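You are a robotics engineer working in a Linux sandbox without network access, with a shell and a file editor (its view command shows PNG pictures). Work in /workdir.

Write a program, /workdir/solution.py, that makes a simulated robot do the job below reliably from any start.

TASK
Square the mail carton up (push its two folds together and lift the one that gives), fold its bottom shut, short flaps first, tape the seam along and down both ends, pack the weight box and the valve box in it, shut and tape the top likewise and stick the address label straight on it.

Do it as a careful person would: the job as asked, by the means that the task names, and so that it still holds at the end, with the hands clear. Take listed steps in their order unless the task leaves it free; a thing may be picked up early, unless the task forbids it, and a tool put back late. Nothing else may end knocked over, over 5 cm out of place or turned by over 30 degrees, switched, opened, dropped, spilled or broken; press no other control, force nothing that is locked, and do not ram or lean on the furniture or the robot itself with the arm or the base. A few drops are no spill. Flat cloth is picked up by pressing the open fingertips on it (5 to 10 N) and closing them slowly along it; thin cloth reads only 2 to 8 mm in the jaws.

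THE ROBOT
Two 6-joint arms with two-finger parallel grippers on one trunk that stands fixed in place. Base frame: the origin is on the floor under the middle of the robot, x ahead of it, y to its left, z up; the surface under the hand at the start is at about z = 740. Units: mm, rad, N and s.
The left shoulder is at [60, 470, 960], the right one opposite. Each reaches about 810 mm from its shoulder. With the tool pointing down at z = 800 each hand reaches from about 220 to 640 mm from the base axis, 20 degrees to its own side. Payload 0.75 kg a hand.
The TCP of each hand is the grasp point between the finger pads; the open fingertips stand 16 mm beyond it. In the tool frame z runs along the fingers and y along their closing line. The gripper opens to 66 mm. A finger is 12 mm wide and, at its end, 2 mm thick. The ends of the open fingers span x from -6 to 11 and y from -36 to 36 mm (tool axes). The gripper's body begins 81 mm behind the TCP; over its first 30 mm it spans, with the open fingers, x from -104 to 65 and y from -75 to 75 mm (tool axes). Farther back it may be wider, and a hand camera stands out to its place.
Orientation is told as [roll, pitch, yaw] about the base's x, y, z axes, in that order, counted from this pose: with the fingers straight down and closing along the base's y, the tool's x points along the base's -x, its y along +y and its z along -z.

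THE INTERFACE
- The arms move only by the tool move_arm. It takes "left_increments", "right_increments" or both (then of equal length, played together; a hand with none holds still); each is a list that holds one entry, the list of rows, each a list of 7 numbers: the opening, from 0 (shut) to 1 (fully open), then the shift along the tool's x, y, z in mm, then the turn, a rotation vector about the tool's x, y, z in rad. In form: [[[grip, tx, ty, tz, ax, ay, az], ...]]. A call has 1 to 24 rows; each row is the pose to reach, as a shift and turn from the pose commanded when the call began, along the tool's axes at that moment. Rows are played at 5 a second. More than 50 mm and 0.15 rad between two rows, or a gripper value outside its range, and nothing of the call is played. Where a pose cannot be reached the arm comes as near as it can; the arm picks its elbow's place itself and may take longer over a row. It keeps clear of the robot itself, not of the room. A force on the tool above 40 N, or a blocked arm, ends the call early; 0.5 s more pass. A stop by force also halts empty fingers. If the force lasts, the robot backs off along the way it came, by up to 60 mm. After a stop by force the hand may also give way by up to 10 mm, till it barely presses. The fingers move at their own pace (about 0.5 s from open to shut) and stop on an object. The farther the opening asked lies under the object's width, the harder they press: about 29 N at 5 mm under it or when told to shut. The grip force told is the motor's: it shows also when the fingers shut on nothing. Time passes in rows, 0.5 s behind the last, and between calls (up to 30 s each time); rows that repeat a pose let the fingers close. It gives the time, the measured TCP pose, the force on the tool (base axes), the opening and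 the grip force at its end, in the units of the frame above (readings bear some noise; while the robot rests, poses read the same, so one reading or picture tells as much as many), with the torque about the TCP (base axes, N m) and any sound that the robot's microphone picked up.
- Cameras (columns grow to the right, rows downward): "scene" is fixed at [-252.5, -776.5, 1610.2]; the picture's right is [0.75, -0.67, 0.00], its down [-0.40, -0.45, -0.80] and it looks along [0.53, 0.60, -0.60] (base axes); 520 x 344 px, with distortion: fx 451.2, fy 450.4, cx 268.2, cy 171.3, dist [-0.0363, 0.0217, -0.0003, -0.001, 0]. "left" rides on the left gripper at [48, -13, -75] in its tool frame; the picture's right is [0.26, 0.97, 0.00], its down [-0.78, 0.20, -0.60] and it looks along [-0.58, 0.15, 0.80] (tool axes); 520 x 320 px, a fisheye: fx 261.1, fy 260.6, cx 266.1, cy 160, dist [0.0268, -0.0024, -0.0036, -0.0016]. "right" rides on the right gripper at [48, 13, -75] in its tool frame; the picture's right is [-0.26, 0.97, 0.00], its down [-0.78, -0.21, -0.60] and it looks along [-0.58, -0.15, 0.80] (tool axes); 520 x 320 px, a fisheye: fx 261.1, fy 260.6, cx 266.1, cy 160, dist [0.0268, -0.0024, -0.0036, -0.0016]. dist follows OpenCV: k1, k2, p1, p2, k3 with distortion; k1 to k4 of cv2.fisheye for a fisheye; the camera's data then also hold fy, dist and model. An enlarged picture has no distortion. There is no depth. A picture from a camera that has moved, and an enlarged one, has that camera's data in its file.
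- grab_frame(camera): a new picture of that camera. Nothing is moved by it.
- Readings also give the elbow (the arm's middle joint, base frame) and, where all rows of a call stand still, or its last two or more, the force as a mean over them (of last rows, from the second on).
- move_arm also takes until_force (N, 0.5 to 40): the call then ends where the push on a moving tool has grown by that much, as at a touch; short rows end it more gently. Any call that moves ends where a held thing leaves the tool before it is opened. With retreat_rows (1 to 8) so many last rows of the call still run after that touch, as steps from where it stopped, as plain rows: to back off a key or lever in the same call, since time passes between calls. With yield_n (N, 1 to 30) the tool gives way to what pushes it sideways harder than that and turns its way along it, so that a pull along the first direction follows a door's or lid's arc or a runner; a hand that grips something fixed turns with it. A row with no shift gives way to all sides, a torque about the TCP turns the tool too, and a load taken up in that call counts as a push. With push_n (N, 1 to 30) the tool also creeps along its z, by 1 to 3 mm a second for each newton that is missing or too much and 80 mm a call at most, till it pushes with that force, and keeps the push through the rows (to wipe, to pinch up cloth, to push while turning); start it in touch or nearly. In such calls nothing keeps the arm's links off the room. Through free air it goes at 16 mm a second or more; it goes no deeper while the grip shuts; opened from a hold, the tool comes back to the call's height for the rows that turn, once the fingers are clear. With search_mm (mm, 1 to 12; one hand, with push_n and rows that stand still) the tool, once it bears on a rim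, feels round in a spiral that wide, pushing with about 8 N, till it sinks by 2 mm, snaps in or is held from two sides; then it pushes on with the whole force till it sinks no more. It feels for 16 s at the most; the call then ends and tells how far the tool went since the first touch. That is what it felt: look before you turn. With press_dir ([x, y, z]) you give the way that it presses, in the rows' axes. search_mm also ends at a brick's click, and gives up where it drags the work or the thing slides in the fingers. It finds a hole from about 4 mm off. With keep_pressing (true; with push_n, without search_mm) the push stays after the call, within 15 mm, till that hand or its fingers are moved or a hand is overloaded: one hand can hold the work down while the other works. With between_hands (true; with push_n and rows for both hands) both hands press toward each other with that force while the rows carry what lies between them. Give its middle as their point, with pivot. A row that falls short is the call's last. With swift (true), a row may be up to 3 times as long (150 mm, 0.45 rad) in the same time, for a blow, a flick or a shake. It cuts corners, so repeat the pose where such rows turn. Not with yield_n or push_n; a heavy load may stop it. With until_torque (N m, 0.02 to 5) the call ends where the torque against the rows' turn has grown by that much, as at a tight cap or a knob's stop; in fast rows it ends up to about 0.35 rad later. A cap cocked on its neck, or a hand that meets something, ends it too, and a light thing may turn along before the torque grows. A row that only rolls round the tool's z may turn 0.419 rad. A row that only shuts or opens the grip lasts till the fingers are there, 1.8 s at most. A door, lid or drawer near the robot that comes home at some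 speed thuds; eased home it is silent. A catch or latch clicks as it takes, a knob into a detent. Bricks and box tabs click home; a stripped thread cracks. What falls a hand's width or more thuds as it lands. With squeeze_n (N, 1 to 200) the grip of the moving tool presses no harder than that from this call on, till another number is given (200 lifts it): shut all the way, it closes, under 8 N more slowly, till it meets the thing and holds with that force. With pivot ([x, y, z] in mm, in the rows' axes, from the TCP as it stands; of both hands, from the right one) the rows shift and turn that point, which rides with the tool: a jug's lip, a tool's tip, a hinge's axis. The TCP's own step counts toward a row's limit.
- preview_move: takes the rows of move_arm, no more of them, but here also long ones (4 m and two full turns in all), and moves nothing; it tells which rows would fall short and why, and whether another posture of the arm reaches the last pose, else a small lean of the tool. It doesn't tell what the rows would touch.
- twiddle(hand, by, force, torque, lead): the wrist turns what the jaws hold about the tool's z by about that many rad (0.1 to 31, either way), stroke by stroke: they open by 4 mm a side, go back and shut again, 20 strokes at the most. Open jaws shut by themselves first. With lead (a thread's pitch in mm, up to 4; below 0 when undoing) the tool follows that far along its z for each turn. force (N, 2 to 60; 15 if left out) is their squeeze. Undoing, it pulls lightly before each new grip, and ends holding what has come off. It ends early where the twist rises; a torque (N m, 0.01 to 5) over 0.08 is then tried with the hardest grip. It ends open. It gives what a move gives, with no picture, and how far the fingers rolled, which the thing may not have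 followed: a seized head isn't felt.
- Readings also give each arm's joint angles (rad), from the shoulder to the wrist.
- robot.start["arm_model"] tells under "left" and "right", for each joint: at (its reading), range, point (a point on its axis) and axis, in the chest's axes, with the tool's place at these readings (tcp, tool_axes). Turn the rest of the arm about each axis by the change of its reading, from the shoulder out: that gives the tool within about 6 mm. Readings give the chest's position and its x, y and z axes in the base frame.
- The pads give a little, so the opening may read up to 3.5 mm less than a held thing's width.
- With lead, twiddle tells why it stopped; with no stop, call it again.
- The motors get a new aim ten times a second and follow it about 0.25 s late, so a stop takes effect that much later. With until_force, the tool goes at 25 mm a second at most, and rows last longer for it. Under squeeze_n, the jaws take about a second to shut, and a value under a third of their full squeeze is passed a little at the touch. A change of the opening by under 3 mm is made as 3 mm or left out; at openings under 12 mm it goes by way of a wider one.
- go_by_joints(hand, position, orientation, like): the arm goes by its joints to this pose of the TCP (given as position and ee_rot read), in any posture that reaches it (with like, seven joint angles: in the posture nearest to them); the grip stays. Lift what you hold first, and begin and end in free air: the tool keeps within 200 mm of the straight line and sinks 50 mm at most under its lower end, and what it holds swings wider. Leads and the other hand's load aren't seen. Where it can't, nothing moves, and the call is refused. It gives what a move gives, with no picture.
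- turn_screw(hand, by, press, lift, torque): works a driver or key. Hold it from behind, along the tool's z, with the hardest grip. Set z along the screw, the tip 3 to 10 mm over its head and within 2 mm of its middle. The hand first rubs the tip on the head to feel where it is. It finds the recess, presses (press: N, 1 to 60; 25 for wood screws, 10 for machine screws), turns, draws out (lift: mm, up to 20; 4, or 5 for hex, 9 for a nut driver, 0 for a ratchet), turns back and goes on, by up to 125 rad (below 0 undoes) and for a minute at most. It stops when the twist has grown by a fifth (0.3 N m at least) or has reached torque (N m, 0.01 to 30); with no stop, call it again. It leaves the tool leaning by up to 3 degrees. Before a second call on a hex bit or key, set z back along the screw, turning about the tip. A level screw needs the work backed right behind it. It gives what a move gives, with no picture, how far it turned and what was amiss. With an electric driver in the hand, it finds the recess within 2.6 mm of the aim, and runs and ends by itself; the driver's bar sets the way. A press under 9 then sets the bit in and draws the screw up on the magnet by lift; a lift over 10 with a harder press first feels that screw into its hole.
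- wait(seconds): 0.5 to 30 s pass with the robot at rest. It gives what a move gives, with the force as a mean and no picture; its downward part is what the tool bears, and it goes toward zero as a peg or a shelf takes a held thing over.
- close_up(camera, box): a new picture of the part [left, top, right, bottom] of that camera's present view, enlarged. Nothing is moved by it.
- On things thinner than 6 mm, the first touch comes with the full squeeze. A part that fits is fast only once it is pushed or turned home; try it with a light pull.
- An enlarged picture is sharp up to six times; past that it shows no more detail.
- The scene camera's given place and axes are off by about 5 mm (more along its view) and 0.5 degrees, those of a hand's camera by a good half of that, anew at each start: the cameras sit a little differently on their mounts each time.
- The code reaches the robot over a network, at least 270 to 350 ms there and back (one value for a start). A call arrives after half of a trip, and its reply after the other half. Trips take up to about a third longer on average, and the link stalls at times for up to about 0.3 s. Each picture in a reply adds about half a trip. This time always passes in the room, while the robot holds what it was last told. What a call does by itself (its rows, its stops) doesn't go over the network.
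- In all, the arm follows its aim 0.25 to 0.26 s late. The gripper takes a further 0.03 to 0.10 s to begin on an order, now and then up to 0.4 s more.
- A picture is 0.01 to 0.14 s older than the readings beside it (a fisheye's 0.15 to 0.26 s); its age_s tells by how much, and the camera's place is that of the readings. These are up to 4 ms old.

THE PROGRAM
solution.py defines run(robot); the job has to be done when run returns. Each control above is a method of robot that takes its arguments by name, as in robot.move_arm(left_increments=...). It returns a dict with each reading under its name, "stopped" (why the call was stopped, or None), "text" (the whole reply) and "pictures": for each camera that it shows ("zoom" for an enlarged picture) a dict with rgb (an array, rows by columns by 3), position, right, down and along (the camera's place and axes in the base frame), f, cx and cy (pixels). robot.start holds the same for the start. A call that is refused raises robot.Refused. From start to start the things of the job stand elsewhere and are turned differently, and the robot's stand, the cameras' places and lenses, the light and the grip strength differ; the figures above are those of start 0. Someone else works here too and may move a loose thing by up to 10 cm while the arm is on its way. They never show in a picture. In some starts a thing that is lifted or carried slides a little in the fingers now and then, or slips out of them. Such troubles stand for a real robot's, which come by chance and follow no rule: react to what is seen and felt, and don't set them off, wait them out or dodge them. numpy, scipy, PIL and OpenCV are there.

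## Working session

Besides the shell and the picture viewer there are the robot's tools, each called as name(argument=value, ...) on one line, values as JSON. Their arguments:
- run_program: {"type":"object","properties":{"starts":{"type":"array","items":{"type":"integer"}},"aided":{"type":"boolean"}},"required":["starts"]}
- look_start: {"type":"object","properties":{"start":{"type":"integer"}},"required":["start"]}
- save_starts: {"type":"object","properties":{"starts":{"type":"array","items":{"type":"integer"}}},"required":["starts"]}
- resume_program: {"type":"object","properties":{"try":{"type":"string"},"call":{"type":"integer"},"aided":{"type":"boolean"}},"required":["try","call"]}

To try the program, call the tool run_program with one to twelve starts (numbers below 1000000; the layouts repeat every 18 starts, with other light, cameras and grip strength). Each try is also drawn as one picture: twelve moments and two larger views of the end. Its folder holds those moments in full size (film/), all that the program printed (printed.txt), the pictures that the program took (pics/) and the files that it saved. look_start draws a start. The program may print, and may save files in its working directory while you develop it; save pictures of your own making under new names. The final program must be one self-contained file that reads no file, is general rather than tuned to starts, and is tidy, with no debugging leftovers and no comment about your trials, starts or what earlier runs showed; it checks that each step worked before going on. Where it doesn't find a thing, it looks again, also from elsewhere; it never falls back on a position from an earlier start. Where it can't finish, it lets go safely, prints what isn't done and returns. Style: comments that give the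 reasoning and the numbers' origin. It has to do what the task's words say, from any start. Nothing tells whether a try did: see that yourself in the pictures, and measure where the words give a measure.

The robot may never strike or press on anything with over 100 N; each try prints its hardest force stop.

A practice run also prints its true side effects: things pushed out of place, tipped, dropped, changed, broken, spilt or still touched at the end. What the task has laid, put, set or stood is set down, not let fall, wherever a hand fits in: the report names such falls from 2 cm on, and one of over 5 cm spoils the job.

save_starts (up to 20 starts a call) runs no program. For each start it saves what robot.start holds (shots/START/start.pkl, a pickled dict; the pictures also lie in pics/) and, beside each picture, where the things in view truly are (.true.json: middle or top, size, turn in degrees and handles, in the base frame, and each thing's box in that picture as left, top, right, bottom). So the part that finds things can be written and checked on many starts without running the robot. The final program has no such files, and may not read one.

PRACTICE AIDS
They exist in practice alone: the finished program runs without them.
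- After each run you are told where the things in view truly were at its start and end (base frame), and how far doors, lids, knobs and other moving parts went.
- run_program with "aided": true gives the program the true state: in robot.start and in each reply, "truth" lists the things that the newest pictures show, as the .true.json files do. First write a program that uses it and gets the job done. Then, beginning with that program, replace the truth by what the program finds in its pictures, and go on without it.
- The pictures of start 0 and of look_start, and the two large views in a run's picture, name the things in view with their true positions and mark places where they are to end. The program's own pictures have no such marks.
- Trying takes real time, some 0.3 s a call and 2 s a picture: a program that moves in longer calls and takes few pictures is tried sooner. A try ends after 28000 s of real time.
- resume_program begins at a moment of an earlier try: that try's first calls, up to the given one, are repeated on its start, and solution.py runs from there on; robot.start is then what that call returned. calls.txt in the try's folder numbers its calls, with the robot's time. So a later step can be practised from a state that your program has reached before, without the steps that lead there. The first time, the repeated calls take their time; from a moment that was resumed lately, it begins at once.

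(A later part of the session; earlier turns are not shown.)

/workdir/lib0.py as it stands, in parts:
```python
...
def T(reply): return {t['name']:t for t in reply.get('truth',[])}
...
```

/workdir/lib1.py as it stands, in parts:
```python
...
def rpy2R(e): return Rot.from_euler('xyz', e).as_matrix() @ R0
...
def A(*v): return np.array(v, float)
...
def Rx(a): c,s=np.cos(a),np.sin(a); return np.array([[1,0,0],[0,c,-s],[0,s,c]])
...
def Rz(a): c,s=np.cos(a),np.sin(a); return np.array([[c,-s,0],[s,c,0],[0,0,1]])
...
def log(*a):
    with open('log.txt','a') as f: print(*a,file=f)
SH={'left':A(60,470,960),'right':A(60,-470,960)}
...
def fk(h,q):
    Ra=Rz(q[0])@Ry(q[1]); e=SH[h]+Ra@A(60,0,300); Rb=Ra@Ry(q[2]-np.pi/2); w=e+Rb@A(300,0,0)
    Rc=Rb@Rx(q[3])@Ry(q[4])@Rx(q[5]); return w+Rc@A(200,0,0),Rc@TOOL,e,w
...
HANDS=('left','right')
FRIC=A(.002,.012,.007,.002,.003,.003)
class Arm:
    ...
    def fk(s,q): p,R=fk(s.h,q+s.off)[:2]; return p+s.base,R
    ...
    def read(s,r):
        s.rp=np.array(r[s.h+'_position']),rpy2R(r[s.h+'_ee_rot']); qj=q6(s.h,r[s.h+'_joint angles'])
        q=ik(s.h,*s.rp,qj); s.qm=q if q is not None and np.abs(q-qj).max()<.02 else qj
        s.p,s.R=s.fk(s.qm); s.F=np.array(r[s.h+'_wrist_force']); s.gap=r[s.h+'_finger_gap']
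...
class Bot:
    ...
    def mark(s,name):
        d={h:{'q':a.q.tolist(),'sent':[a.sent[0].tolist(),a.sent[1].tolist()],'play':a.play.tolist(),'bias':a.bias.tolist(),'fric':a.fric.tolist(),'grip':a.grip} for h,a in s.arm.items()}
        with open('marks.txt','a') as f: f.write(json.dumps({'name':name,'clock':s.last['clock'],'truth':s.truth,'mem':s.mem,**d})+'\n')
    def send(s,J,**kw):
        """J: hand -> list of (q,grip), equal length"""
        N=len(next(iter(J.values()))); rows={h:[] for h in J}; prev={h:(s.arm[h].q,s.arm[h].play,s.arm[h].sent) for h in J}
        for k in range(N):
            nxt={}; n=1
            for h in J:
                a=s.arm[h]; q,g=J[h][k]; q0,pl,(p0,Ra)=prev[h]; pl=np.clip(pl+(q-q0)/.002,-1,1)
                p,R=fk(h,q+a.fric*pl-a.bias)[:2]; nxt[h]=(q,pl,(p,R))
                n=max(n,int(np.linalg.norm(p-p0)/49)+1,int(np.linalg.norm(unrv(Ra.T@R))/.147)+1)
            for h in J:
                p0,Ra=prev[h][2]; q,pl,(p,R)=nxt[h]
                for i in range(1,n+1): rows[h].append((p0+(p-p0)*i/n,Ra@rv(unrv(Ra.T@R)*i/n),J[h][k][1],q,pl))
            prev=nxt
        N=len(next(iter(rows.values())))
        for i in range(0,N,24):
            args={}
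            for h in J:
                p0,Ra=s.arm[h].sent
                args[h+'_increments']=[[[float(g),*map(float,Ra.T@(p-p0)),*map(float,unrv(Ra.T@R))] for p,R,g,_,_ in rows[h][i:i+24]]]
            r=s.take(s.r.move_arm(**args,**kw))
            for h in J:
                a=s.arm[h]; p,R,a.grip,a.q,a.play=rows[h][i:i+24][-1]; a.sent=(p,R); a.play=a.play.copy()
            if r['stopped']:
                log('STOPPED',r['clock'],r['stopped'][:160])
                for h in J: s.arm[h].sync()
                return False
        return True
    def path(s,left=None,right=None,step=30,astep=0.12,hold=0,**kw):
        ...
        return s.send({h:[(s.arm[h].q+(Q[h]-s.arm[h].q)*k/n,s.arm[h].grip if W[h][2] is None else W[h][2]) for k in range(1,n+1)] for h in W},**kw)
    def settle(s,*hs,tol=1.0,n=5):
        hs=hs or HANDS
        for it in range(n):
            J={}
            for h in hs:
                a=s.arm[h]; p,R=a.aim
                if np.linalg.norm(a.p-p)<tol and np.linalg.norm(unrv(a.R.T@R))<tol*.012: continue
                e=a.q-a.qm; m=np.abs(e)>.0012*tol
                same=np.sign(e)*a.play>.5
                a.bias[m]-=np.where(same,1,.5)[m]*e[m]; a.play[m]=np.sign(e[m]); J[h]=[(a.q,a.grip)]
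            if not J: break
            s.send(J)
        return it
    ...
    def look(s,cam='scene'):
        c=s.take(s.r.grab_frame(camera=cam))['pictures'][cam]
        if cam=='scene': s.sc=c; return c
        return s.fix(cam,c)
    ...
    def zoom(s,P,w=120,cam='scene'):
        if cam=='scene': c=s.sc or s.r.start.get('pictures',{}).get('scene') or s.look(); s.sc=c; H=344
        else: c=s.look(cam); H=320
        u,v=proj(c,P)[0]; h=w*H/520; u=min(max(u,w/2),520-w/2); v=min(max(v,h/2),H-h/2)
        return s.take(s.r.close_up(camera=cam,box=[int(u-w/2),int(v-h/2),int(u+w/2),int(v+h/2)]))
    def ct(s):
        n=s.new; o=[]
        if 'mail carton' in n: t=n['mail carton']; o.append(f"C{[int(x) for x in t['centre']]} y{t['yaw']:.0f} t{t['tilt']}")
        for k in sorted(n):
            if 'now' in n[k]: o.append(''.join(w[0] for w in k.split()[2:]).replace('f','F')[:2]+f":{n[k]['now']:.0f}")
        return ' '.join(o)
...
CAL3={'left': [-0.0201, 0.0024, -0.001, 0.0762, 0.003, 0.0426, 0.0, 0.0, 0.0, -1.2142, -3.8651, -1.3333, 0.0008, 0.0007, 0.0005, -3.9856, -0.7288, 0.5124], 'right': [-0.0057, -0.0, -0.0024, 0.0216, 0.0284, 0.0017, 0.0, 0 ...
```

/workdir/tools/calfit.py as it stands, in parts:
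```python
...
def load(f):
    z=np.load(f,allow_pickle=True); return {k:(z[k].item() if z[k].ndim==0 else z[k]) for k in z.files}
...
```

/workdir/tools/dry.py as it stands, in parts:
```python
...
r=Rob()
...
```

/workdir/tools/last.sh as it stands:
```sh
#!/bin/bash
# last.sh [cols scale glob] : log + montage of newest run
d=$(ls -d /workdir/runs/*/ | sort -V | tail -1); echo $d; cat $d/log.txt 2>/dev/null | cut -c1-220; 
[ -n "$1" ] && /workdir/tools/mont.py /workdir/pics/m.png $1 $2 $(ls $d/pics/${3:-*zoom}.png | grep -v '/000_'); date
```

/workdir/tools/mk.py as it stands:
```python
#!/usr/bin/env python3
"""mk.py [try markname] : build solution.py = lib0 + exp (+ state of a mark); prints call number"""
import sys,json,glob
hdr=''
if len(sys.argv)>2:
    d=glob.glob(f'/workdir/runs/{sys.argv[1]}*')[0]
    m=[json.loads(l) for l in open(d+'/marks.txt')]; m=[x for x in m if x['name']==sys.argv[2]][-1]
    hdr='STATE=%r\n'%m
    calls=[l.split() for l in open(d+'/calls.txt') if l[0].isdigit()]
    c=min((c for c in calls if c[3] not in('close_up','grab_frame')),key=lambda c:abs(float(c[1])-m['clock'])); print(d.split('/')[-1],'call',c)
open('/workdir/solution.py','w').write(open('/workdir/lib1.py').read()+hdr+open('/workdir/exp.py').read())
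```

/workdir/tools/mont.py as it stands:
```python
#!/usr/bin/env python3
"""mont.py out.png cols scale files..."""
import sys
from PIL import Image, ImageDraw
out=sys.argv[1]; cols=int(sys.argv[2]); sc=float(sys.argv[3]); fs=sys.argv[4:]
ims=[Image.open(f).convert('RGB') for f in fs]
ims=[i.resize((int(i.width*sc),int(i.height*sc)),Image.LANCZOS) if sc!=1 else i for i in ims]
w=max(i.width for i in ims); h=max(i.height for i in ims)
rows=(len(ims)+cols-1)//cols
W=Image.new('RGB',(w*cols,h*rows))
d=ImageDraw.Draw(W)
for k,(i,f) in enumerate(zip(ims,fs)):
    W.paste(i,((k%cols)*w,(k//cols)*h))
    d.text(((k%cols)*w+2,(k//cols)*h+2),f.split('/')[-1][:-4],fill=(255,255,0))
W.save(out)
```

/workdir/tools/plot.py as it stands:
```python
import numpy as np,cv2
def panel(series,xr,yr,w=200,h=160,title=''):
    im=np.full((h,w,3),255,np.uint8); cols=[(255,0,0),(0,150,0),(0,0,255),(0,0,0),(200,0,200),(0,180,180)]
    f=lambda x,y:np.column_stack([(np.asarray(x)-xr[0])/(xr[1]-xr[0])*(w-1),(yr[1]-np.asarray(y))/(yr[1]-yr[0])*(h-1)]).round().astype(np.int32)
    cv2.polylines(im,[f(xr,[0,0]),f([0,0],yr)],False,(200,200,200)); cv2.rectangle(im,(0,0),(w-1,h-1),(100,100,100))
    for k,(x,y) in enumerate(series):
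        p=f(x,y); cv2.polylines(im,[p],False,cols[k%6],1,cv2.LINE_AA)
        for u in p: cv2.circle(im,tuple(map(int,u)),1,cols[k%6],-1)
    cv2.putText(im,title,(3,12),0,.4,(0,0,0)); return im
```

run_program(starts=[3,8], aided=true)

```text
start 3: the program ran to its end; ended at 90 s after 78 calls; force stops 0; side effects: none; picture: runs/019_start3/film.png
truly, at the start (base frame, mm): mail carton middle [390.0, -115.0, 742.0], turned -90.0 degrees; weight box middle [420.0, 183.0, 758.0], turned -107.0 degrees; mail carton inside top [345.0, -115.0, 828.0], turned -90.0 degrees; valve box middle [277.0, 147.0, 760.0], turned 64.0 degrees; address label middle [515.0, 130.0, 815.0], turned -90.0 degrees; mail carton left bottom flap middle [300.0, -80.0, 749.0], turned to 0.0 degrees (shut 90.0, open 0.0); label feeder middle [541.0, 130.0, 777.0], turned -90.0 degrees; mail carton front bottom flap middle [296.0, -115.0, 742.0], turned to 0.0 degrees (shut 90.0, open 0.0); mail carton left wall middle [390.0, -80.0, 749.0], turned to 2.0 degrees (shut 90.0, open 0.0); mail carton back bottom flap middle [296.0, -285.0, 752.0], turned to 0.0 degrees (shut 90.0, open 0.0); mail carton left top flap middle [480.0, -80.0, 749.0], turned to 0.0 degrees (shut 90.0, open 0.0); mail carton back wall middle [390.0, -285.0, 752.0], turned to 178.0 degrees (shut 90.0, open 0.0); mail carton front top flap middle [484.0, -115.0, 742.0], turned to 0.0 degrees (shut 90.0, open 0.0); mail carton back top flap middle [484.0, -285.0, 752.0], turned to 0.0 degrees (shut 90.0, open 0.0)
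truly, at the end (base frame, mm): mail carton middle [390.0, -115.0, 742.0], turned -90.0 degrees; weight box middle [420.0, 183.0, 758.0], turned -107.0 degrees; mail carton inside top [345.0, -115.0, 828.0], turned -90.0 degrees; valve box middle [277.0, 147.0, 760.0], turned 64.0 degrees; address label middle [515.0, 130.0, 815.0], turned -90.0 degrees; label feeder middle [541.0, 130.0, 777.0], turned -90.0 degrees; mail carton front top flap middle [484.0, -115.0, 742.0], turned to 0.0 degrees (shut 90.0, open 0.0); mail carton left top flap middle [480.0, -80.0, 749.0], turned to 0.0 degrees (shut 90.0, open 0.0); mail carton left wall middle [390.0, -80.0, 749.0], turned to 2.0 degrees (shut 90.0, open 0.0); mail carton back top flap middle [484.0, -285.0, 752.0], turned to 0.0 degrees (shut 90.0, open 0.0); mail carton back wall middle [390.0, -285.0, 752.0], turned to 178.0 degrees (shut 90.0, open 0.0); mail carton left bottom flap middle [300.0, -80.0, 749.0], turned to 0.0 degrees (shut 90.0, open 0.0); mail carton front bottom flap middle [296.0, -115.0, 742.0], turned to 0.0 degrees (shut 90.0, open 0.0); mail carton back bottom flap middle [296.0, -285.0, 752.0], turned to 0.0 degrees (shut 90.0, open 0.0); leaflet middle [779.0, -200.0, 873.0], turned -90.0 degrees; red tape gun middle [364.0, -556.0, 769.0], turned 10.0 degrees
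truly, parts that move: mail carton left bottom flap turns from 90 (shut) to 0 (open) degrees: 0 at the start, 0 to 0 on the way, 0 at the end; mail carton front bottom flap turns from 90 (shut) to 0 (open) degrees: 0 at the start, 0 to 0 on the way, 0 at the end; mail carton left wall turns from 90 (shut) to 0 (open) degrees: 2 at the start, 2 to 2 on the way, 2 at the end; mail carton back bottom flap turns from 90 (shut) to 0 (open) degrees: 0 at the start, 0 to 0 on the way, 0 at the end; mail carton left top flap turns from 90 (shut) to 0 (open) degrees: 0 at the start, 0 to 0 on the way, 0 at the end; mail carton back wall turns from 90 (shut) to 0 (open) degrees: 178 at the start, 178 to 178 on the way, 178 at the end; mail carton front top flap turns from 90 (shut) to 0 (open) degrees: 0 at the start, 0 to 0 on the way, 0 at the end; mail carton back top flap turns from 90 (shut) to 0 (open) degrees: 0 at the start, 0 to 0 on the way, 0 at the end

start 8: the program ran to its end; ended at 91 s after 78 calls; force stops 0; side effects: none; picture: runs/019_start8/film.png
truly, at the start (base frame, mm): mail carton middle [442.0, -198.0, 742.0], turned -65.0 degrees; weight box middle [445.0, 63.0, 758.0], turned -62.0 degrees; mail carton inside top [402.0, -217.0, 828.0], turned -65.0 degrees; valve box middle [324.0, 25.0, 760.0], turned -70.0 degrees; address label middle [585.0, 51.0, 815.0], turned -75.0 degrees; mail carton back bottom flap middle [429.0, -392.0, 752.0], turned to 0.0 degrees (shut 90.0, open 0.0); mail carton back wall middle [514.0, -352.0, 752.0], turned to 178.0 degrees (shut 90.0, open 0.0); mail carton right bottom flap middle [447.0, -422.0, 745.0], turned to -0.0 degrees (shut 90.0, open 0.0); mail carton right wall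 middle [529.0, -384.0, 745.0], turned to 2.0 degrees (shut 90.0, open 0.0); mail carton front bottom flap middle [357.0, -238.0, 742.0], turned to 0.0 degrees (shut 90.0, open 0.0); mail carton back top flap middle [599.0, -313.0, 752.0], turned to 0.0 degrees (shut 90.0, open 0.0); mail carton left bottom flap middle [346.0, -204.0, 749.0], turned to 0.0 degrees (shut 90.0, open 0.0); mail carton right top flap middle [610.0, -346.0, 745.0], turned to -0.0 degrees (shut 90.0, open 0.0); mail carton left wall middle [427.0, -166.0, 749.0], turned to 2.0 degrees (shut 90.0, open 0.0); mail carton left top flap middle [509.0, -128.0, 749.0], turned to 0.0 degrees (shut 90.0, open 0.0); label feeder middle [610.0, 58.0, 777.0], turned -75.0 degrees
truly, at the end (base frame, mm): mail carton middle [442.0, -198.0, 742.0], turned -65.0 degrees; weight box middle [445.0, 63.0, 758.0], turned -62.0 degrees; mail carton inside top [402.0, -217.0, 828.0], turned -65.0 degrees; valve box middle [324.0, 25.0, 760.0], turned -70.0 degrees; address label middle [585.0, 51.0, 815.0], turned -75.0 degrees; mail carton left top flap middle [509.0, -128.0, 749.0], turned to 0.0 degrees (shut 90.0, open 0.0); mail carton left wall middle [427.0, -166.0, 749.0], turned to 2.0 degrees (shut 90.0, open 0.0); mail carton front top flap middle [527.0, -159.0, 742.0], turned to 0.0 degrees (shut 90.0, open 0.0); mail carton left bottom flap middle [346.0, -204.0, 749.0], turned to 0.0 degrees (shut 90.0, open 0.0); label feeder middle [610.0, 58.0, 777.0], turned -75.0 degrees; mail carton front bottom flap middle [357.0, -238.0, 742.0], turned to 0.0 degrees (shut 90.0, open 0.0); mail carton back top flap middle [599.0, -313.0, 752.0], turned to 0.0 degrees (shut 90.0, open 0.0); mail carton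 back wall middle [514.0, -352.0, 752.0], turned to 178.0 degrees (shut 90.0, open 0.0); mail carton back bottom flap middle [429.0, -392.0, 752.0], turned to 0.0 degrees (shut 90.0, open 0.0); mail carton right top flap middle [610.0, -346.0, 745.0], turned to -0.0 degrees (shut 90.0, open 0.0); mail carton right wall middle [529.0, -384.0, 745.0], turned to 2.0 degrees (shut 90.0, open 0.0)
truly, parts that move: mail carton back bottom flap turns from 90 (shut) to 0 (open) degrees: 0 at the start, 0 to 0 on the way, 0 at the end; mail carton back wall turns from 90 (shut) to 0 (open) degrees: 178 at the start, 178 to 178 on the way, 178 at the end; mail carton right bottom flap turns from 90 (shut) to 0 (open) degrees: -0 at the start, -0 to -0 on the way, -0 at the end; mail carton right wall turns from 90 (shut) to 0 (open) degrees: 2 at the start, 2 to 2 on the way, 2 at the end; mail carton front bottom flap turns from 90 (shut) to 0 (open) degrees: 0 at the start, 0 to 0 on the way, 0 at the end; mail carton back top flap turns from 90 (shut) to 0 (open) degrees: 0 at the start, 0 to 0 on the way, 0 at the end; mail carton left bottom flap turns from 90 (shut) to 0 (open) degrees: 0 at the start, 0 to 0 on the way, 0 at the end; mail carton right top flap turns from 90 (shut) to 0 (open) degrees: -0 at the start, -0 to -0 on the way, -0 at the end
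```

```bash
cd /workdir && python3 - <<'E'
import sys,glob; sys.path.insert(0,'/workdir/tools')
from plot import *
rows=[]
for d in sorted(glob.glob('/workdir/runs/019_*')):
    H=np.load(d+'/hyst.npy').reshape(3,-1,2,15)
    for i in (0,1):
        rows.append(np.hstack([panel([(H[k,:,i,j],H[k,:,i,6+j]-H[k,:,i,j]) for k in range(3)],(-.045,.045),(-.05,.05),title=f'{d[-6:]} {"LR"[i]} q{j+1}') for j in range(6)]))
cv2.imwrite('/workdir/pics/m.png',np.vstack(rows))
E
```

```text
(no output)
```

View /workdir/pics/m.png

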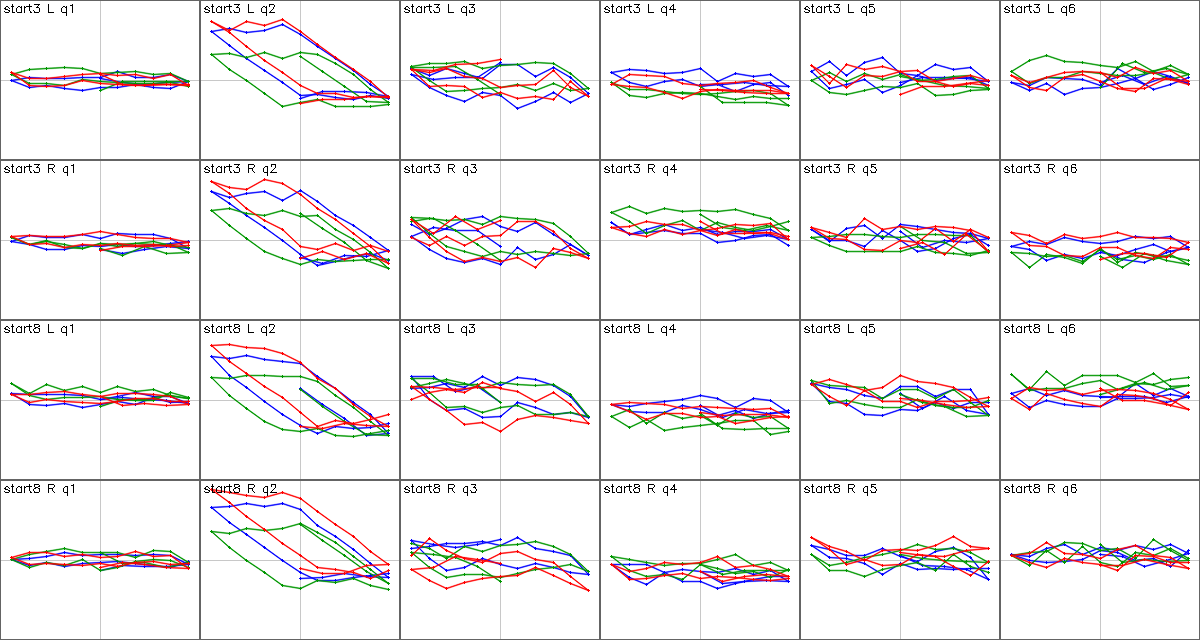

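```bash
cd /workdir && python3 - <<'E'
s=open('lib1.py').read()
s=s.replace("FRIC=A(.002,.012,.007,.002,.003,.003)","""FRIC=A(.002,.0,.008,.002,.003,.002)
def lag(h,q,play):
    p,R,e,w=fk(h,q); r=lambda x:np.hypot(*(x-SH[h])[:2])*np.sign((x-SH[h])[:2]@(w-SH[h])[:2])
    g=9.81e-3*(.9*r(w+80*R[:,2])+.4*r(w)+.8*r(e))
    out=-FRIC*play; out[1]=(-.013+.0005*g)*(1+play[1])/2+.0046*g*(1-play[1])/2
    return out""")
s=s.replace("p,R=fk(h,q+a.fric*pl-a.bias)[:2]","p,R=fk(h,q-lag(h,q,pl)-a.bias)[:2]")
s=s.replace("a.bias[m]-=np.where(same,1,.5)[m]*e[m];","a.bias[m]=np.clip(a.bias-np.where(same,.9,.4)*e,-.025,.025)[m];")
s=s.replace("def settle(s,*hs,tol=1.0,n=5):","def settle(s,*hs,tol=1.5,n=4):")
open('lib1.py','w').write(s)
E
cat > exp.py <<'E'
def tipR(side,lean):
    return Rx(-side*lean)@rpy2R([0,0,-side*np.pi/2])
def run(robot):
    b=Bot(robot,CAL3); c=b.truth['mail carton']; Rc=Rz(RAD(c['yaw']+90)); C=A(*c['centre'][:2],740)
    def tip(side,Y,Z,lean=.3,g=0.6):
        R=Rc@tipR(side,lean); return (C+Rc@A(0,Y,Z)-R@A(-6,0,16),R,g)
    def at(h): a=b.arm[h]; return Rc.T@(a.p+a.R@A(-6,0,16)-C)
    def st(tag): log(tag,at('left'),b.L.F,at('right'),b.Rt.F,'d%.1f'%np.linalg.norm(at('left')-at('right')),b.ct()[:24],[t['now'] for k,t in b.new.items() if k.endswith('left wall')])
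    b.path(left=[tip(1,130,150)],right=[tip(-1,-300,150)])
    b.path(left=[tip(1,130,15)],right=[tip(-1,-300,15)],step=20); st('low')
    b.settle(); st('settled')
    b.mark('ready')
    for zr in (5,7,9,11,13):
        y=(Rc.T@(A(*b.truth['mail carton']['centre'])-C))[1]
        b.path(left=[tip(1,y+130,1)],right=[tip(-1,y-298,zr)],step=6); b.settle('right',tol=1); st('-- zr %d'%zr)
        for o in (0,6,12):
            b.path(left=[tip(1,y+120-o,1)],right=[tip(-1,y-290+o,zr)],step=4); st(' o%d'%o)
        for dz in (10,25):
            b.path(right=[tip(-1,y-290+o+dz*.1,zr+dz)],step=4); st(' dz%d'%dz)
        b.path(left=[tip(1,y+122,1)],right=[tip(-1,y-291,zr+3)],step=5)
        b.path(left=[tip(1,y+130,5)],right=[tip(-1,y-302,zr+3)],step=5); st(' rel')
E
tools/mk.py; tools/dry.py
```

```text
dry ok: 67 calls 93 s
```

run_program(starts=[3], aided=true)

```text
start 3: the program ran to its end; ended at 91 s after 64 calls; force stops 1, the hardest at 42 N; side effects: none; picture: runs/020_start3/film.png
truly, at the start (base frame, mm): mail carton middle [390.0, -115.0, 742.0], turned -90.0 degrees; weight box middle [420.0, 183.0, 758.0], turned -107.0 degrees; mail carton inside top [345.0, -115.0, 828.0], turned -90.0 degrees; valve box middle [277.0, 147.0, 760.0], turned 64.0 degrees; address label middle [515.0, 130.0, 815.0], turned -90.0 degrees; mail carton left bottom flap middle [300.0, -80.0, 749.0], turned to 0.0 degrees (shut 90.0, open 0.0); label feeder middle [541.0, 130.0, 777.0], turned -90.0 degrees; mail carton front bottom flap middle [296.0, -115.0, 742.0], turned to 0.0 degrees (shut 90.0, open 0.0); mail carton left wall middle [390.0, -80.0, 749.0], turned to 2.0 degrees (shut 90.0, open 0.0); mail carton back bottom flap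 middle [296.0, -285.0, 752.0], turned to 0.0 degrees (shut 90.0, open 0.0); mail carton left top flap middle [480.0, -80.0, 749.0], turned to 0.0 degrees (shut 90.0, open 0.0); mail carton back wall middle [390.0, -285.0, 752.0], turned to 178.0 degrees (shut 90.0, open 0.0); mail carton front top flap middle [484.0, -115.0, 742.0], turned to 0.0 degrees (shut 90.0, open 0.0); mail carton back top flap middle [484.0, -285.0, 752.0], turned to 0.0 degrees (shut 90.0, open 0.0)
truly, at the end (base frame, mm): mail carton middle [388.0, -112.0, 742.0], turned -90.0 degrees; weight box middle [420.0, 183.0, 758.0], turned -107.0 degrees; mail carton inside top [344.0, -112.0, 828.0], turned -90.0 degrees; valve box middle [277.0, 147.0, 760.0], turned 64.0 degrees; address label middle [515.0, 130.0, 815.0], turned -90.0 degrees; mail carton right wall middle [388.0, -317.0, 745.0], turned to 2.0 degrees (shut 90.0, open 0.0); mail carton left wall middle [388.0, -77.0, 749.0], turned to 2.0 degrees (shut 90.0, open 0.0); red tape gun middle [364.0, -556.0, 769.0], turned 10.0 degrees; mail carton right top flap middle [478.0, -317.0, 745.0], turned to 0.1 degrees (shut 90.0, open 0.0); mail carton back wall middle [388.0, -282.0, 752.0], turned to 178.0 degrees (shut 90.0, open 0.0); mail carton right bottom flap middle [298.0, -317.0, 745.0], turned to 0.1 degrees (shut 90.0, open 0.0); mail carton left top flap middle [478.0, -77.0, 749.0], turned to 0.1 degrees (shut 90.0, open 0.0); mail carton left bottom flap middle [298.0, -77.0, 749.0], turned to 0.1 degrees (shut 90.0, open 0.0); mail carton back top flap middle [482.0, -282.0, 751.0], turned to 0.2 degrees (shut 90.0, open 0.0); mail carton back bottom flap middle [294.0, -282.0, 751.0], turned to 0.2 degrees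 (shut 90.0, open 0.0); mail carton front top flap middle [482.0, -112.0, 742.0], turned to 0.0 degrees (shut 90.0, open 0.0)
truly, parts that move: mail carton left bottom flap turns from 90 (shut) to 0 (open) degrees: 0 at the start, 0 to 0.1 on the way, 0.1 at the end; mail carton front bottom flap turns from 90 (shut) to 0 (open) degrees: 0 at the start, 0 to 0 on the way, 0 at the end; mail carton left wall turns from 90 (shut) to 0 (open) degrees: 2 at the start, 2 to 4 on the way, 2 at the end; mail carton back bottom flap turns from 90 (shut) to 0 (open) degrees: 0 at the start, 0 to 0.2 on the way, 0.2 at the end; mail carton left top flap turns from 90 (shut) to 0 (open) degrees: 0 at the start, 0 to 0.1 on the way, 0.1 at the end; mail carton back wall turns from 90 (shut) to 0 (open) degrees: 178 at the start, 176 to 178 on the way, 178 at the end; mail carton front top flap turns from 90 (shut) to 0 (open) degrees: 0 at the start, 0 to 0 on the way, 0 at the end; mail carton back top flap turns from 90 (shut) to 0 (open) degrees: 0 at the start, 0 to 0.2 on the way, 0.2 at the end
```

```bash
cd /workdir && tools/last.sh
```

```text
/workdir/runs/020_start3/
low [  1.3 129.1  17.2] [ 1.5 -2.   2.4] [  -1.9 -295.5   14.2] [ 1.5 -2.   3.1] d424.6 C[390, -115, 742] y-90 t [2.0]
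settled [  0.3 129.9  14.5] [ 1.8 -1.7  2.7] [  -1.7 -299.9   13.9] [2.7 0.7 2.5] d429.9 C[390, -115, 742] y-90 t [2.0]
-- zr 5 [  0.2 130.6   3.5] [-1.8  2.   4. ] [  -0.7 -298.     5.7] [-23.6  -6.5  28.3] d428.7 C[390, -115, 742] y-90 t [2.0]
 o0 [  2.9 122.    3.6] [-7.  11.9  6.9] [   1.8 -297.7    5.6] [-15.7 -15.2  30.7] d419.6 C[390, -115, 742] y-90 t [2.0]
STOPPED 17.8 stopped in row 2 (right hand): the force on the tool passed its limit at 42 N (the readings are from after the stop); the commanded pose is now the measured one
 o6 [  2.9 117.4   4.1] [ 5.7 -7.2  4.6] [   1.8 -296.7    6.4] [-0.8  0.3  0.7] d414.1 C[390, -115, 742] y-90 t [2.0]
 o12 [  2.1 112.1   3.6] [-6.4  9.1  3.8] [   4.  -296.5    5.9] [ -5.7 -20.3  29.3] d408.5 C[390, -120, 742] y-90 t [2.0]
 dz10 [  2.5 112.8   3.9] [-7.9 12.9  6.9] [   3.  -289.7   10.5] [ 4.2 -9.1 -6.1] d402.6 C[390, -119, 743] y-90 t [2.0]
 dz25 [  2.5 113.2   3.8] [-8.1 14.   6.2] [   2.  -288.7   24.3] [-0.3 -8.9 -5.8] d402.3 C[390, -118, 747] y-90 t [2.0]
 rel [  0.3 132.    8.2] [ 7.9 -8.8 -4.9] [   0.5 -299.4    5.7] [-5.3  9.3 11.1] d431.3 C[389, -116, 742] y-90 t [2.0]
-- zr 7 [  1.4 131.2   3.8] [-7.1  9.4  7.5] [  -0.6 -299.     6.5] [ 4.8 -1.1 -4.9] d430.1 C[389, -116, 742] y-90 t [2.0]
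 o0 [  3.  123.4   3.9] [-7.5 11.   5.7] [  -2.  -291.6    6.5] [ 3.1 -1.7 -2.2] d415.1 C[389, -116, 742] y-90 t [2.0]
 o6 [  2.6 116.9   3.9] [-6.7 10.   3.4] [  -2.4 -285.8    6.3] [ 3.6 -2.5 -4.7] d402.8 C[388, -115, 742] y-90 t [2.0]
 o12 [  4.4 116.2   3.9] [-11.   19.9  10.5] [  -1.  -286.4    6.3] [  3.1 -10.2  -0.7] d402.7 C[390, -115, 742] y-90 t [2.0]
 dz10 [  4.4 116.2   4. ] [-11.  19.   9.] [  -0.4 -286.    14.8] [  5.2 -11.1  -6.7] d402.4 C[390, -115, 744] y-90 t [2.0]
 dz25 [  4.5 116.2   3.9] [-10.6  18.6   9.8] [  -1.4 -285.2   28.9] [  1.2 -10.4  -4.5] d402.2 C[390, -115, 748] y-90 t [2.0]
 rel [ -0.2 130.6   7.4] [ 7.7 -9.6 -4.1] [  -2.8 -301.5    7.2] [-5.1  1.3  2.6] d432.1 C[388, -113, 742] y-90 t [2.0]
-- zr 9 [ -1.4 133.3   4. ] [ 2.1 -2.9  0.6] [  -0.7 -296.8    8.8] [-2.3  0.  -4.1] d430.2 C[388, -113, 742] y-90 t [2.0]
 o0 [  2.3 126.7   3.9] [-8.3  9.6  3.1] [   0.5 -289.     9.8] [-1.8 -0.6 -4. ] d415.7 C[388, -113, 742] y-90 t [2.0]
 o6 [  2.4 120.6   3.8] [-6.6 10.6  3.6] [  -0.  -282.7    9.7] [-0.7 -2.  -4.5] d403.3 C[388, -111, 742] y-90 t [2.0]
 o12 [  3.9 119.5   3.9] [-10.9  18.8   7.8] [   2.5 -283.2    9.7] [-0.2 -9.3 -3. ] d402.7 C[389, -112, 742] y-90 t [2.0]
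 dz10 [  4.1 119.4   3.9] [-10.2  18.4   8.3] [   2.9 -283.    18.7] [-1.2 -8.9 -5.6] d402.7 C[389, -112, 744] y-90 t [2.0]
 dz25 [  4.2 119.4   3.9] [-9.6 17.2  8.4] [   2.1 -282.2   32.6] [-2.6 -8.7 -5.3] d402.6 C[389, -112, 748] y-90 t [2.0]
 rel [ -0.1 133.7   8.9] [ 7.4 -8.4 -4.9] [  -1.8 -300.2   11.2] [-5.1  0.8  3.2] d433.9 C[388, -111, 742] y-90 t [2.0]
-- zr 11 [  0.2 136.4   4. ] [ 0.3 -2.4  5.8] [   0.3 -294.2   11. ] [ 5.2 -0.5 -4.8] d430.7 C[388, -111, 742] y-90 t [2.0]
 o0 [  2.6 128.3   4.1] [-6.8  9.2  2.9] [   1.3 -286.    11.6] [ 7.5 -0.9 -5.1] d414.4 C[388, -111, 742] y-90 t [2.0]
 o6 [  2.9 122.6   3.9] [-8.6 11.3  7.1] [   1.8 -280.6   11.7] [ 4.9 -2.3 -4. ] d403.3 C[388, -109, 742] y-90 t [2.0]
 o12 [  4.3 121.8   3.8] [-10.   19.3   8.7] [   3.  -281.1   11.3] [ 2.6 -8.1 -4.8] d402.9 C[389, -110, 742] y-90 t [2.0]
 dz10 [  4.4 121.7   3.8] [-10.3  18.3   9.4] [   2.8 -280.8   20.5] [ 3.4 -8.7 -5.6] d402.8 C[389, -110, 744] y-90 t [2.5]
 dz25 [  4.6 121.7   3.8] [-10.   17.8   8.6] [   3.5 -279.4   36.3] [ 1.4 -9.4 -4.2] d402.5 C[389, -110, 747] y-90 t [4.0]
 rel [ -0.3 137.    7.5] [ 6.9 -8.5 -4.5] [   0.2 -296.    13.1] [0.8 0.5 2.1] d433.0 C[389, -108, 742] y-90 t [2.0]
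-- zr 13 [ -0.4 139.7   3.8] [ 1.4 -3.5  1.5] [   0.2 -291.1   13.7] [-1.8  0.9 -5.4] d431.0 C[389, -108, 742] y-90 t [2.0]
 o0 [  1.9 131.9   3.9] [-6.5 10.6  4.6] [   0.8 -283.2   15. ] [-2.3  0.  -4.5] d415.3 C[389, -108, 742] y-90 t [2.0]
 o6 [  1.5 125.1   3.9] [-6.5 10.8  3.6] [   1.4 -278.    15.1] [-0.9 -1.2 -4.2] d403.3 C[389, -106, 742] y-90 t [2.0]
 o12 [  3.  124.7   3.7] [-10.1  17.5   9. ] [   3.2 -278.1   14.8] [-2.1 -9.3 -1.1] d402.9 C[389, -107, 742] y-90 t [2.0]
 dz10 [  1.5 120.9   3.8] [-6.1  8.8  5.4] [   1.5 -270.    24.6] [-1.5 -0.7 -5.7] d391.4 C[389, -111, 742] y-90 t [2.0]
 dz25 [  1.5 120.9   3.8] [-4.9  8.9  4.8] [   0.7 -268.6   40. ] [-0.7 -0.8 -5.6] d391.2 C[389, -111, 742] y-90 t [2.0]
 rel [ -0.1 139.6   8.7] [ 8.3 -8.7 -5.6] [  -0.1 -294.    15.8] [1.4 1.4 2.2] d433.7 C[388, -112, 742] y-90 t [2.0]
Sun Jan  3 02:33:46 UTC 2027
```

```bash
cd /workdir && python3 - <<'E'
s=open('exp.py').read()
i=s.index("    b.path(left=[tip(1,130,150)]")
s=s[:i]+'''    for zr in (7,9,11,13,12):
        y=(Rc.T@(A(*b.truth['mail carton']['centre'])-C))[1]
        b.path(left=[tip(1,y+125,2)],right=[tip(-1,y-292,zr)],step=6); b.settle('right',tol=1); log('-- zr %d'%zr)
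        for o in (6,20):
            b.path(left=[tip(1,y+120-o,2)],right=[tip(-1,y-290+o,zr)],step=4)
        st(' o%d'%o)
        for dz in (10,25):
            b.path(right=[tip(-1,y-290+o+dz*.1,zr+dz)],step=4); st(' dz%d'%dz)
        if zr==12: break
        b.path(left=[tip(1,y+115,2)],right=[tip(-1,y-284,zr+3)],step=5)
        b.path(left=[tip(1,y+125,5)],right=[tip(-1,y-296,zr+3)],step=5)
    b.zoom(C+A(0,-290,30),200,'right'); b.zoom(C+A(0,120,0),200,'left')
    b.mark('open')
'''
s=s.replace("b.ct()[:24]","b.ct()[:27]")
open('exp.py','w').write(s)
E
tools/mk.py 020 ready; tools/dry.py
```

```text
020_start3 call ['6', '10.2', 's', 'move_arm']
dry ok: 58 calls 74 s
```

resume_program(try="020_start3", call=6, aided=true)

```text
start 3: the program ran to its end; ended at 82 s after 52 calls; force stops 0; side effects: mo carton is still touched; mo carton right is still touched; mo carton back is still touched; mo carton left is still touched; picture: runs/021_start3/film.png
truly, at the start (base frame, mm): mail carton middle [390.0, -115.0, 742.0], turned -90.0 degrees; weight box middle [420.0, 183.0, 758.0], turned -107.0 degrees; mail carton inside top [345.0, -115.0, 828.0], turned -90.0 degrees; valve box middle [277.0, 147.0, 760.0], turned 64.0 degrees; address label middle [515.0, 130.0, 815.0], turned -90.0 degrees; mail carton left bottom flap middle [300.0, -80.0, 749.0], turned to 0.0 degrees (shut 90.0, open 0.0); label feeder middle [541.0, 130.0, 777.0], turned -90.0 degrees; mail carton front bottom flap middle [296.0, -115.0, 742.0], turned to 0.0 degrees (shut 90.0, open 0.0); mail carton left wall middle [390.0, -80.0, 749.0], turned to 2.0 degrees (shut 90.0, open 0.0); mail carton back bottom flap middle [296.0, -285.0, 752.0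], turned to 0.0 degrees (shut 90.0, open 0.0); mail carton left top flap middle [480.0, -80.0, 749.0], turned to 0.0 degrees (shut 90.0, open 0.0); mail carton back wall middle [390.0, -285.0, 752.0], turned to 178.0 degrees (shut 90.0, open 0.0); mail carton front top flap middle [484.0, -115.0, 742.0], turned to 0.0 degrees (shut 90.0, open 0.0); mail carton back top flap middle [484.0, -285.0, 752.0], turned to 0.0 degrees (shut 90.0, open 0.0)
truly, at the end (base frame, mm): mail carton middle [402.0, -109.0, 742.0], turned -91.0 degrees; weight box middle [420.0, 183.0, 758.0], turned -107.0 degrees; mail carton inside top [357.0, -109.0, 828.0], turned -91.0 degrees; valve box middle [277.0, 147.0, 760.0], turned 64.0 degrees; address label middle [515.0, 130.0, 815.0], turned -90.0 degrees; mail carton left wall middle [402.0, -72.0, 761.0], turned to 10.7 degrees (shut 90.0, open 0.0); mail carton right wall middle [399.0, -313.0, 758.0], turned to 10.7 degrees (shut 90.0, open 0.0); mail carton left bottom flap middle [312.0, -71.0, 761.0], turned to 0.0 degrees (shut 90.0, open 0.0); mail carton back wall middle [400.0, -276.0, 777.0], turned to 169.3 degrees (shut 90.0, open 0.0); mail carton right bottom flap middle [309.0, -312.0, 758.0], turned to -0.0 degrees (shut 90.0, open 0.0); mail carton left top flap middle [492.0, -73.0, 761.0], turned to 0.0 degrees (shut 90.0, open 0.0); mail carton right top flap middle [489.0, -314.0, 758.0], turned to -0.0 degrees (shut 90.0, open 0.0); red tape gun middle [364.0, -556.0, 769.0], turned 10.0 degrees; mail carton back bottom flap middle [306.0, -275.0, 777.0], turned to 0.0 degrees (shut 90.0, open 0.0); mail carton front bottom flap middle [308.0, -108.0, 742.0], turned to 0.1 degrees (shut 90.0, open 0.0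); mail carton front top flap middle [495.0, -110.0, 742.0], turned to 0.0 degrees (shut 90.0, open 0.0)
truly, parts that move: mail carton left bottom flap turns from 90 (shut) to 0 (open) degrees: 0 at the start, 0 to 0 on the way, 0 at the end; mail carton front bottom flap turns from 90 (shut) to 0 (open) degrees: 0 at the start, 0 to 0.1 on the way, 0.1 at the end; mail carton left wall turns from 90 (shut) to 0 (open) degrees: 2 at the start, 2 to 11.4 on the way, 10.7 at the end; mail carton back bottom flap turns from 90 (shut) to 0 (open) degrees: 0 at the start, 0 to 0 on the way, 0 at the end; mail carton left top flap turns from 90 (shut) to 0 (open) degrees: 0 at the start, 0 to 0 on the way, 0 at the end; mail carton back wall turns from 90 (shut) to 0 (open) degrees: 178 at the start, 168.6 to 178 on the way, 169.3 at the end; mail carton front top flap turns from 90 (shut) to 0 (open) degrees: 0 at the start, 0 to 0 on the way, 0 at the end; mail carton back top flap turns from 90 (shut) to 0 (open) degrees: 0 at the start, 0 to 0 on the way, 0 at the end
```

```bash
cd /workdir && tools/last.sh 2 0.8
```

```text
/workdir/runs/021_start3/
-- zr 7
 o20 [  8.5 114.6   3.3] [-13.7  30.6  14. ] [   1.8 -287.5    6.7] [ -1.2 -21.7   2.2] d402.2 C[394, -116, 742] y-91 t0 b [2.0]
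 dz10 [  8.8 114.6   3.4] [-12.7  29.6  14. ] [   2.2 -287.    15. ] [  2.  -19.8  -5.6] d401.8 C[395, -117, 742] y-91 t0 b [4.8]
 dz25 [  9.  114.6   3.4] [-10.8  28.3  13.7] [   3.6 -284.9   32.1] [ -0.6 -18.4  -4.2] d400.6 C[395, -117, 742] y-90 t0 b [10.5]
-- zr 9
 o20 [  7.8 116.    3.3] [-14.7  32.2  17. ] [   6.8 -286.3    9.6] [ -2.2 -22.   -3.6] d402.3 C[393, -115, 742] y-91 t0 b [2.0]
 dz10 [  8.  115.9   3.4] [-14.6  30.7  16. ] [   5.2 -285.7   19.1] [ -2.4 -21.6  -5. ] d401.9 C[394, -115, 742] y-91 t0 b [4.5]
 dz25 [  8.1 115.9   3.4] [-13.1  30.9  17.5] [   5.9 -284.3   34.4] [ -1.1 -19.7  -4.3] d401.3 C[394, -115, 742] y-91 t0 b [9.8]
-- zr 11
 o20 [  7.7 117.8   3.5] [-14.2  31.6  17. ] [   4.7 -284.7    9.5] [ -4.9 -20.7   3.2] d402.6 C[395, -113, 742] y-91 t0 b [2.0]
 dz10 [  8.1 117.6   3.5] [-12.7  30.2  17.2] [   6.8 -283.8   21.5] [ -0.1 -19.9  -5. ] d401.8 C[396, -113, 742] y-91 t0 b [5.4]
 dz25 [  8.2 117.6   3.5] [-11.6  30.7  16.8] [   5.7 -282.    37. ] [ -1.1 -19.4  -3.6] d401.0 C[396, -114, 742] y-90 t0 b [10.6]
-- zr 13
 o20 [  8.1 120.    3.4] [-13.6  31.4  16.8] [   6.4 -282.5   13.8] [ -3.1 -21.7  -1.2] d402.6 C[398, -111, 742] y-90 t0 b [2.0]
 dz10 [  8.3 119.9   3.4] [-13.3  30.3  15.7] [   7.5 -281.7   23.9] [ -1.8 -19.3  -4.8] d402.1 C[399, -111, 742] y-90 t0 b [5.9]
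 dz25 [  8.5 119.8   3.4] [-12.3  30.6  15.8] [   7.7 -279.2   39.7] [ -1.3 -18.2  -4.5] d400.6 C[399, -112, 742] y-90 t0 b [11.4]
-- zr 12
 o20 [  8.3 122.6   3.3] [-16.   32.4  17.7] [   3.9 -279.6   11.9] [ -5.9 -22.8   0. ] d402.3 C[400, -109, 742] y-91 t0 b [2.0]
 dz10 [  8.7 122.4   3.3] [-12.5  30.2  17.2] [   3.6 -279.1   20.9] [ -1.9 -22.5  -5.2] d402.0 C[401, -109, 742] y-91 t0 b [5.0]
 dz25 [  8.8 122.3   3.3] [-12.9  29.9  16.1] [   4.9 -277.1   37.3] [ -3.  -19.6  -4. ] d400.9 C[402, -109, 742] y-91 t0 b [10.6]
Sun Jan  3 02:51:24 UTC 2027
```

```bash
cd /workdir && cat > exp.py <<'E'
def tipR(side,lean):
    return Rx(-side*lean)@rpy2R([0,0,-side*np.pi/2])
def run(robot):
    b=Bot(robot,CAL3); Rc=np.eye(3); C=A(397,-109,740)
    def tip(side,Y,Z,lean=.3,g=0.6):
        R=Rc@tipR(side,lean); return (C+Rc@A(0,Y,Z)-R@A(-6,0,16),R,g)
    def at(h): a=b.arm[h]; return Rc.T@(a.p+a.R@A(-6,0,16)-C)
    def st(tag): log(tag,at('left'),b.L.F,at('right'),b.Rt.F,b.ct())
    def pose(al,alL=None):
        a=RAD(al); k=np.clip(((alL or al)-20)/65,0,1); yl=116-130*k; ll=.3+.55*k; o=np.interp(al,(10,25,35),(14,6,1))
        return [tip(1,yl-o,12*np.sin(ll)-.5,ll)],[tip(-1,yl-236-166.5*np.cos(a)+o,6.5+166.5*np.sin(a),.3-.25*min(al,90)/90)]
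    for al in (15,20,25,30,40,50,60,70,80,90):
        l,r=pose(al); b.path(left=l,right=r,step=8); st(al)
        if al in (40,70,90): b.look()
    b.mark('sq')
    b.zoom(C+A(0,-100,80),200)
    for al in (80,70,60,50,40):
        l,r=pose(al,90); b.path(right=r,step=8); st(al)
    b.zoom(C+A(0,-100,80),200)
E
tools/mk.py 021 open; tools/dry.py
```

```text
021_start3 call ['54', '80.2', 's', 'move_arm']
dry ok: 21 calls 23 s
```

resume_program(try="021_start3", call=54, aided=true)

```text
start 3: the program ran to its end; ended at 106 s after 20 calls; force stops 0; side effects: mo carton is still touched; mo carton right is still touched; mo carton back is still touched; mo carton left is still touched; picture: runs/022_start3/film.png
truly, at the start (base frame, mm): mail carton middle [390.0, -115.0, 742.0], turned -90.0 degrees; weight box middle [420.0, 183.0, 758.0], turned -107.0 degrees; mail carton inside top [345.0, -115.0, 828.0], turned -90.0 degrees; valve box middle [277.0, 147.0, 760.0], turned 64.0 degrees; address label middle [515.0, 130.0, 815.0], turned -90.0 degrees; mail carton left bottom flap middle [300.0, -80.0, 749.0], turned to 0.0 degrees (shut 90.0, open 0.0); label feeder middle [541.0, 130.0, 777.0], turned -90.0 degrees; mail carton front bottom flap middle [296.0, -115.0, 742.0], turned to 0.0 degrees (shut 90.0, open 0.0); mail carton left wall middle [390.0, -80.0, 749.0], turned to 2.0 degrees (shut 90.0, open 0.0); mail carton back bottom flap middle [296.0, -285.0, 752.0], turned to 0.0 degrees (shut 90.0, open 0.0); mail carton left top flap middle [480.0, -80.0, 749.0], turned to 0.0 degrees (shut 90.0, open 0.0); mail carton back wall middle [390.0, -285.0, 752.0], turned to 178.0 degrees (shut 90.0, open 0.0); mail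 carton front top flap middle [484.0, -115.0, 742.0], turned to 0.0 degrees (shut 90.0, open 0.0); mail carton back top flap middle [484.0, -285.0, 752.0], turned to 0.0 degrees (shut 90.0, open 0.0)
truly, at the end (base frame, mm): mail carton middle [409.0, -238.0, 744.0], turned -90.0 degrees; weight box middle [420.0, 183.0, 758.0], turned -107.0 degrees; mail carton inside top [364.0, -240.0, 831.0], turned -90.0 degrees; valve box middle [277.0, 147.0, 760.0], turned 64.0 degrees; address label middle [515.0, 130.0, 815.0], turned -90.0 degrees; mail carton left wall middle [409.0, -184.0, 803.0], turned to 39.4 degrees (shut 90.0, open 0.0); mail carton right wall middle [407.0, -426.0, 795.0], turned to 39.4 degrees (shut 90.0, open 0.0); red tape gun middle [364.0, -556.0, 769.0], turned 10.0 degrees; mail carton left bottom flap middle [319.0, -183.0, 803.0], turned to 0.0 degrees (shut 90.0, open 0.0); mail carton right bottom flap middle [317.0, -426.0, 795.0], turned to -0.0 degrees (shut 90.0, open 0.0); mail carton back wall middle [408.0, -372.0, 853.0], turned to 140.6 degrees (shut 90.0, open 0.0); mail carton left top flap middle [499.0, -185.0, 803.0], turned to 0.0 degrees (shut 90.0, open 0.0); mail carton right top flap middle [497.0, -427.0, 795.0], turned to -0.0 degrees (shut 90.0, open 0.0); mail carton back bottom flap middle [314.0, -371.0, 853.0], turned to 0.0 degrees (shut 90.0, open 0.0); mail carton front bottom flap middle [315.0, -238.0, 744.0], turned to 0.1 degrees (shut 90.0, open 0.0); mail carton back top flap middle [502.0, -373.0, 853.0], turned to 0.0 degrees (shut 90.0, open 0.0)
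truly, parts that move: mail carton left bottom flap turns from 90 (shut) to 0 (open) degrees: 0 at the start, 0 to 0 on the way, 0 at the end; mail carton front bottom flap turns from 90 (shut) to 0 (open) degrees: 0 at the start, 0 to 0.1 on the way, 0.1 at the end; mail carton left wall turns from 90 (shut) to 0 (open) degrees: 2 at the start, 2 to 89 on the way, 39.4 at the end; mail carton back bottom flap turns from 90 (shut) to 0 (open) degrees: 0 at the start, 0 to 0 on the way, 0 at the end; mail carton left top flap turns from 90 (shut) to 0 (open) degrees: 0 at the start, 0 to 0 on the way, 0 at the end; mail carton back wall turns from 90 (shut) to 0 (open) degrees: 178 at the start, 91 to 178 on the way, 140.6 at the end; mail carton front top flap turns from 90 (shut) to 0 (open) degrees: 0 at the start, 0 to 0 on the way, 0 at the end; mail carton back top flap turns from 90 (shut) to 0 (open) degrees: 0 at the start, 0 to 0 on the way, 0 at the end
```

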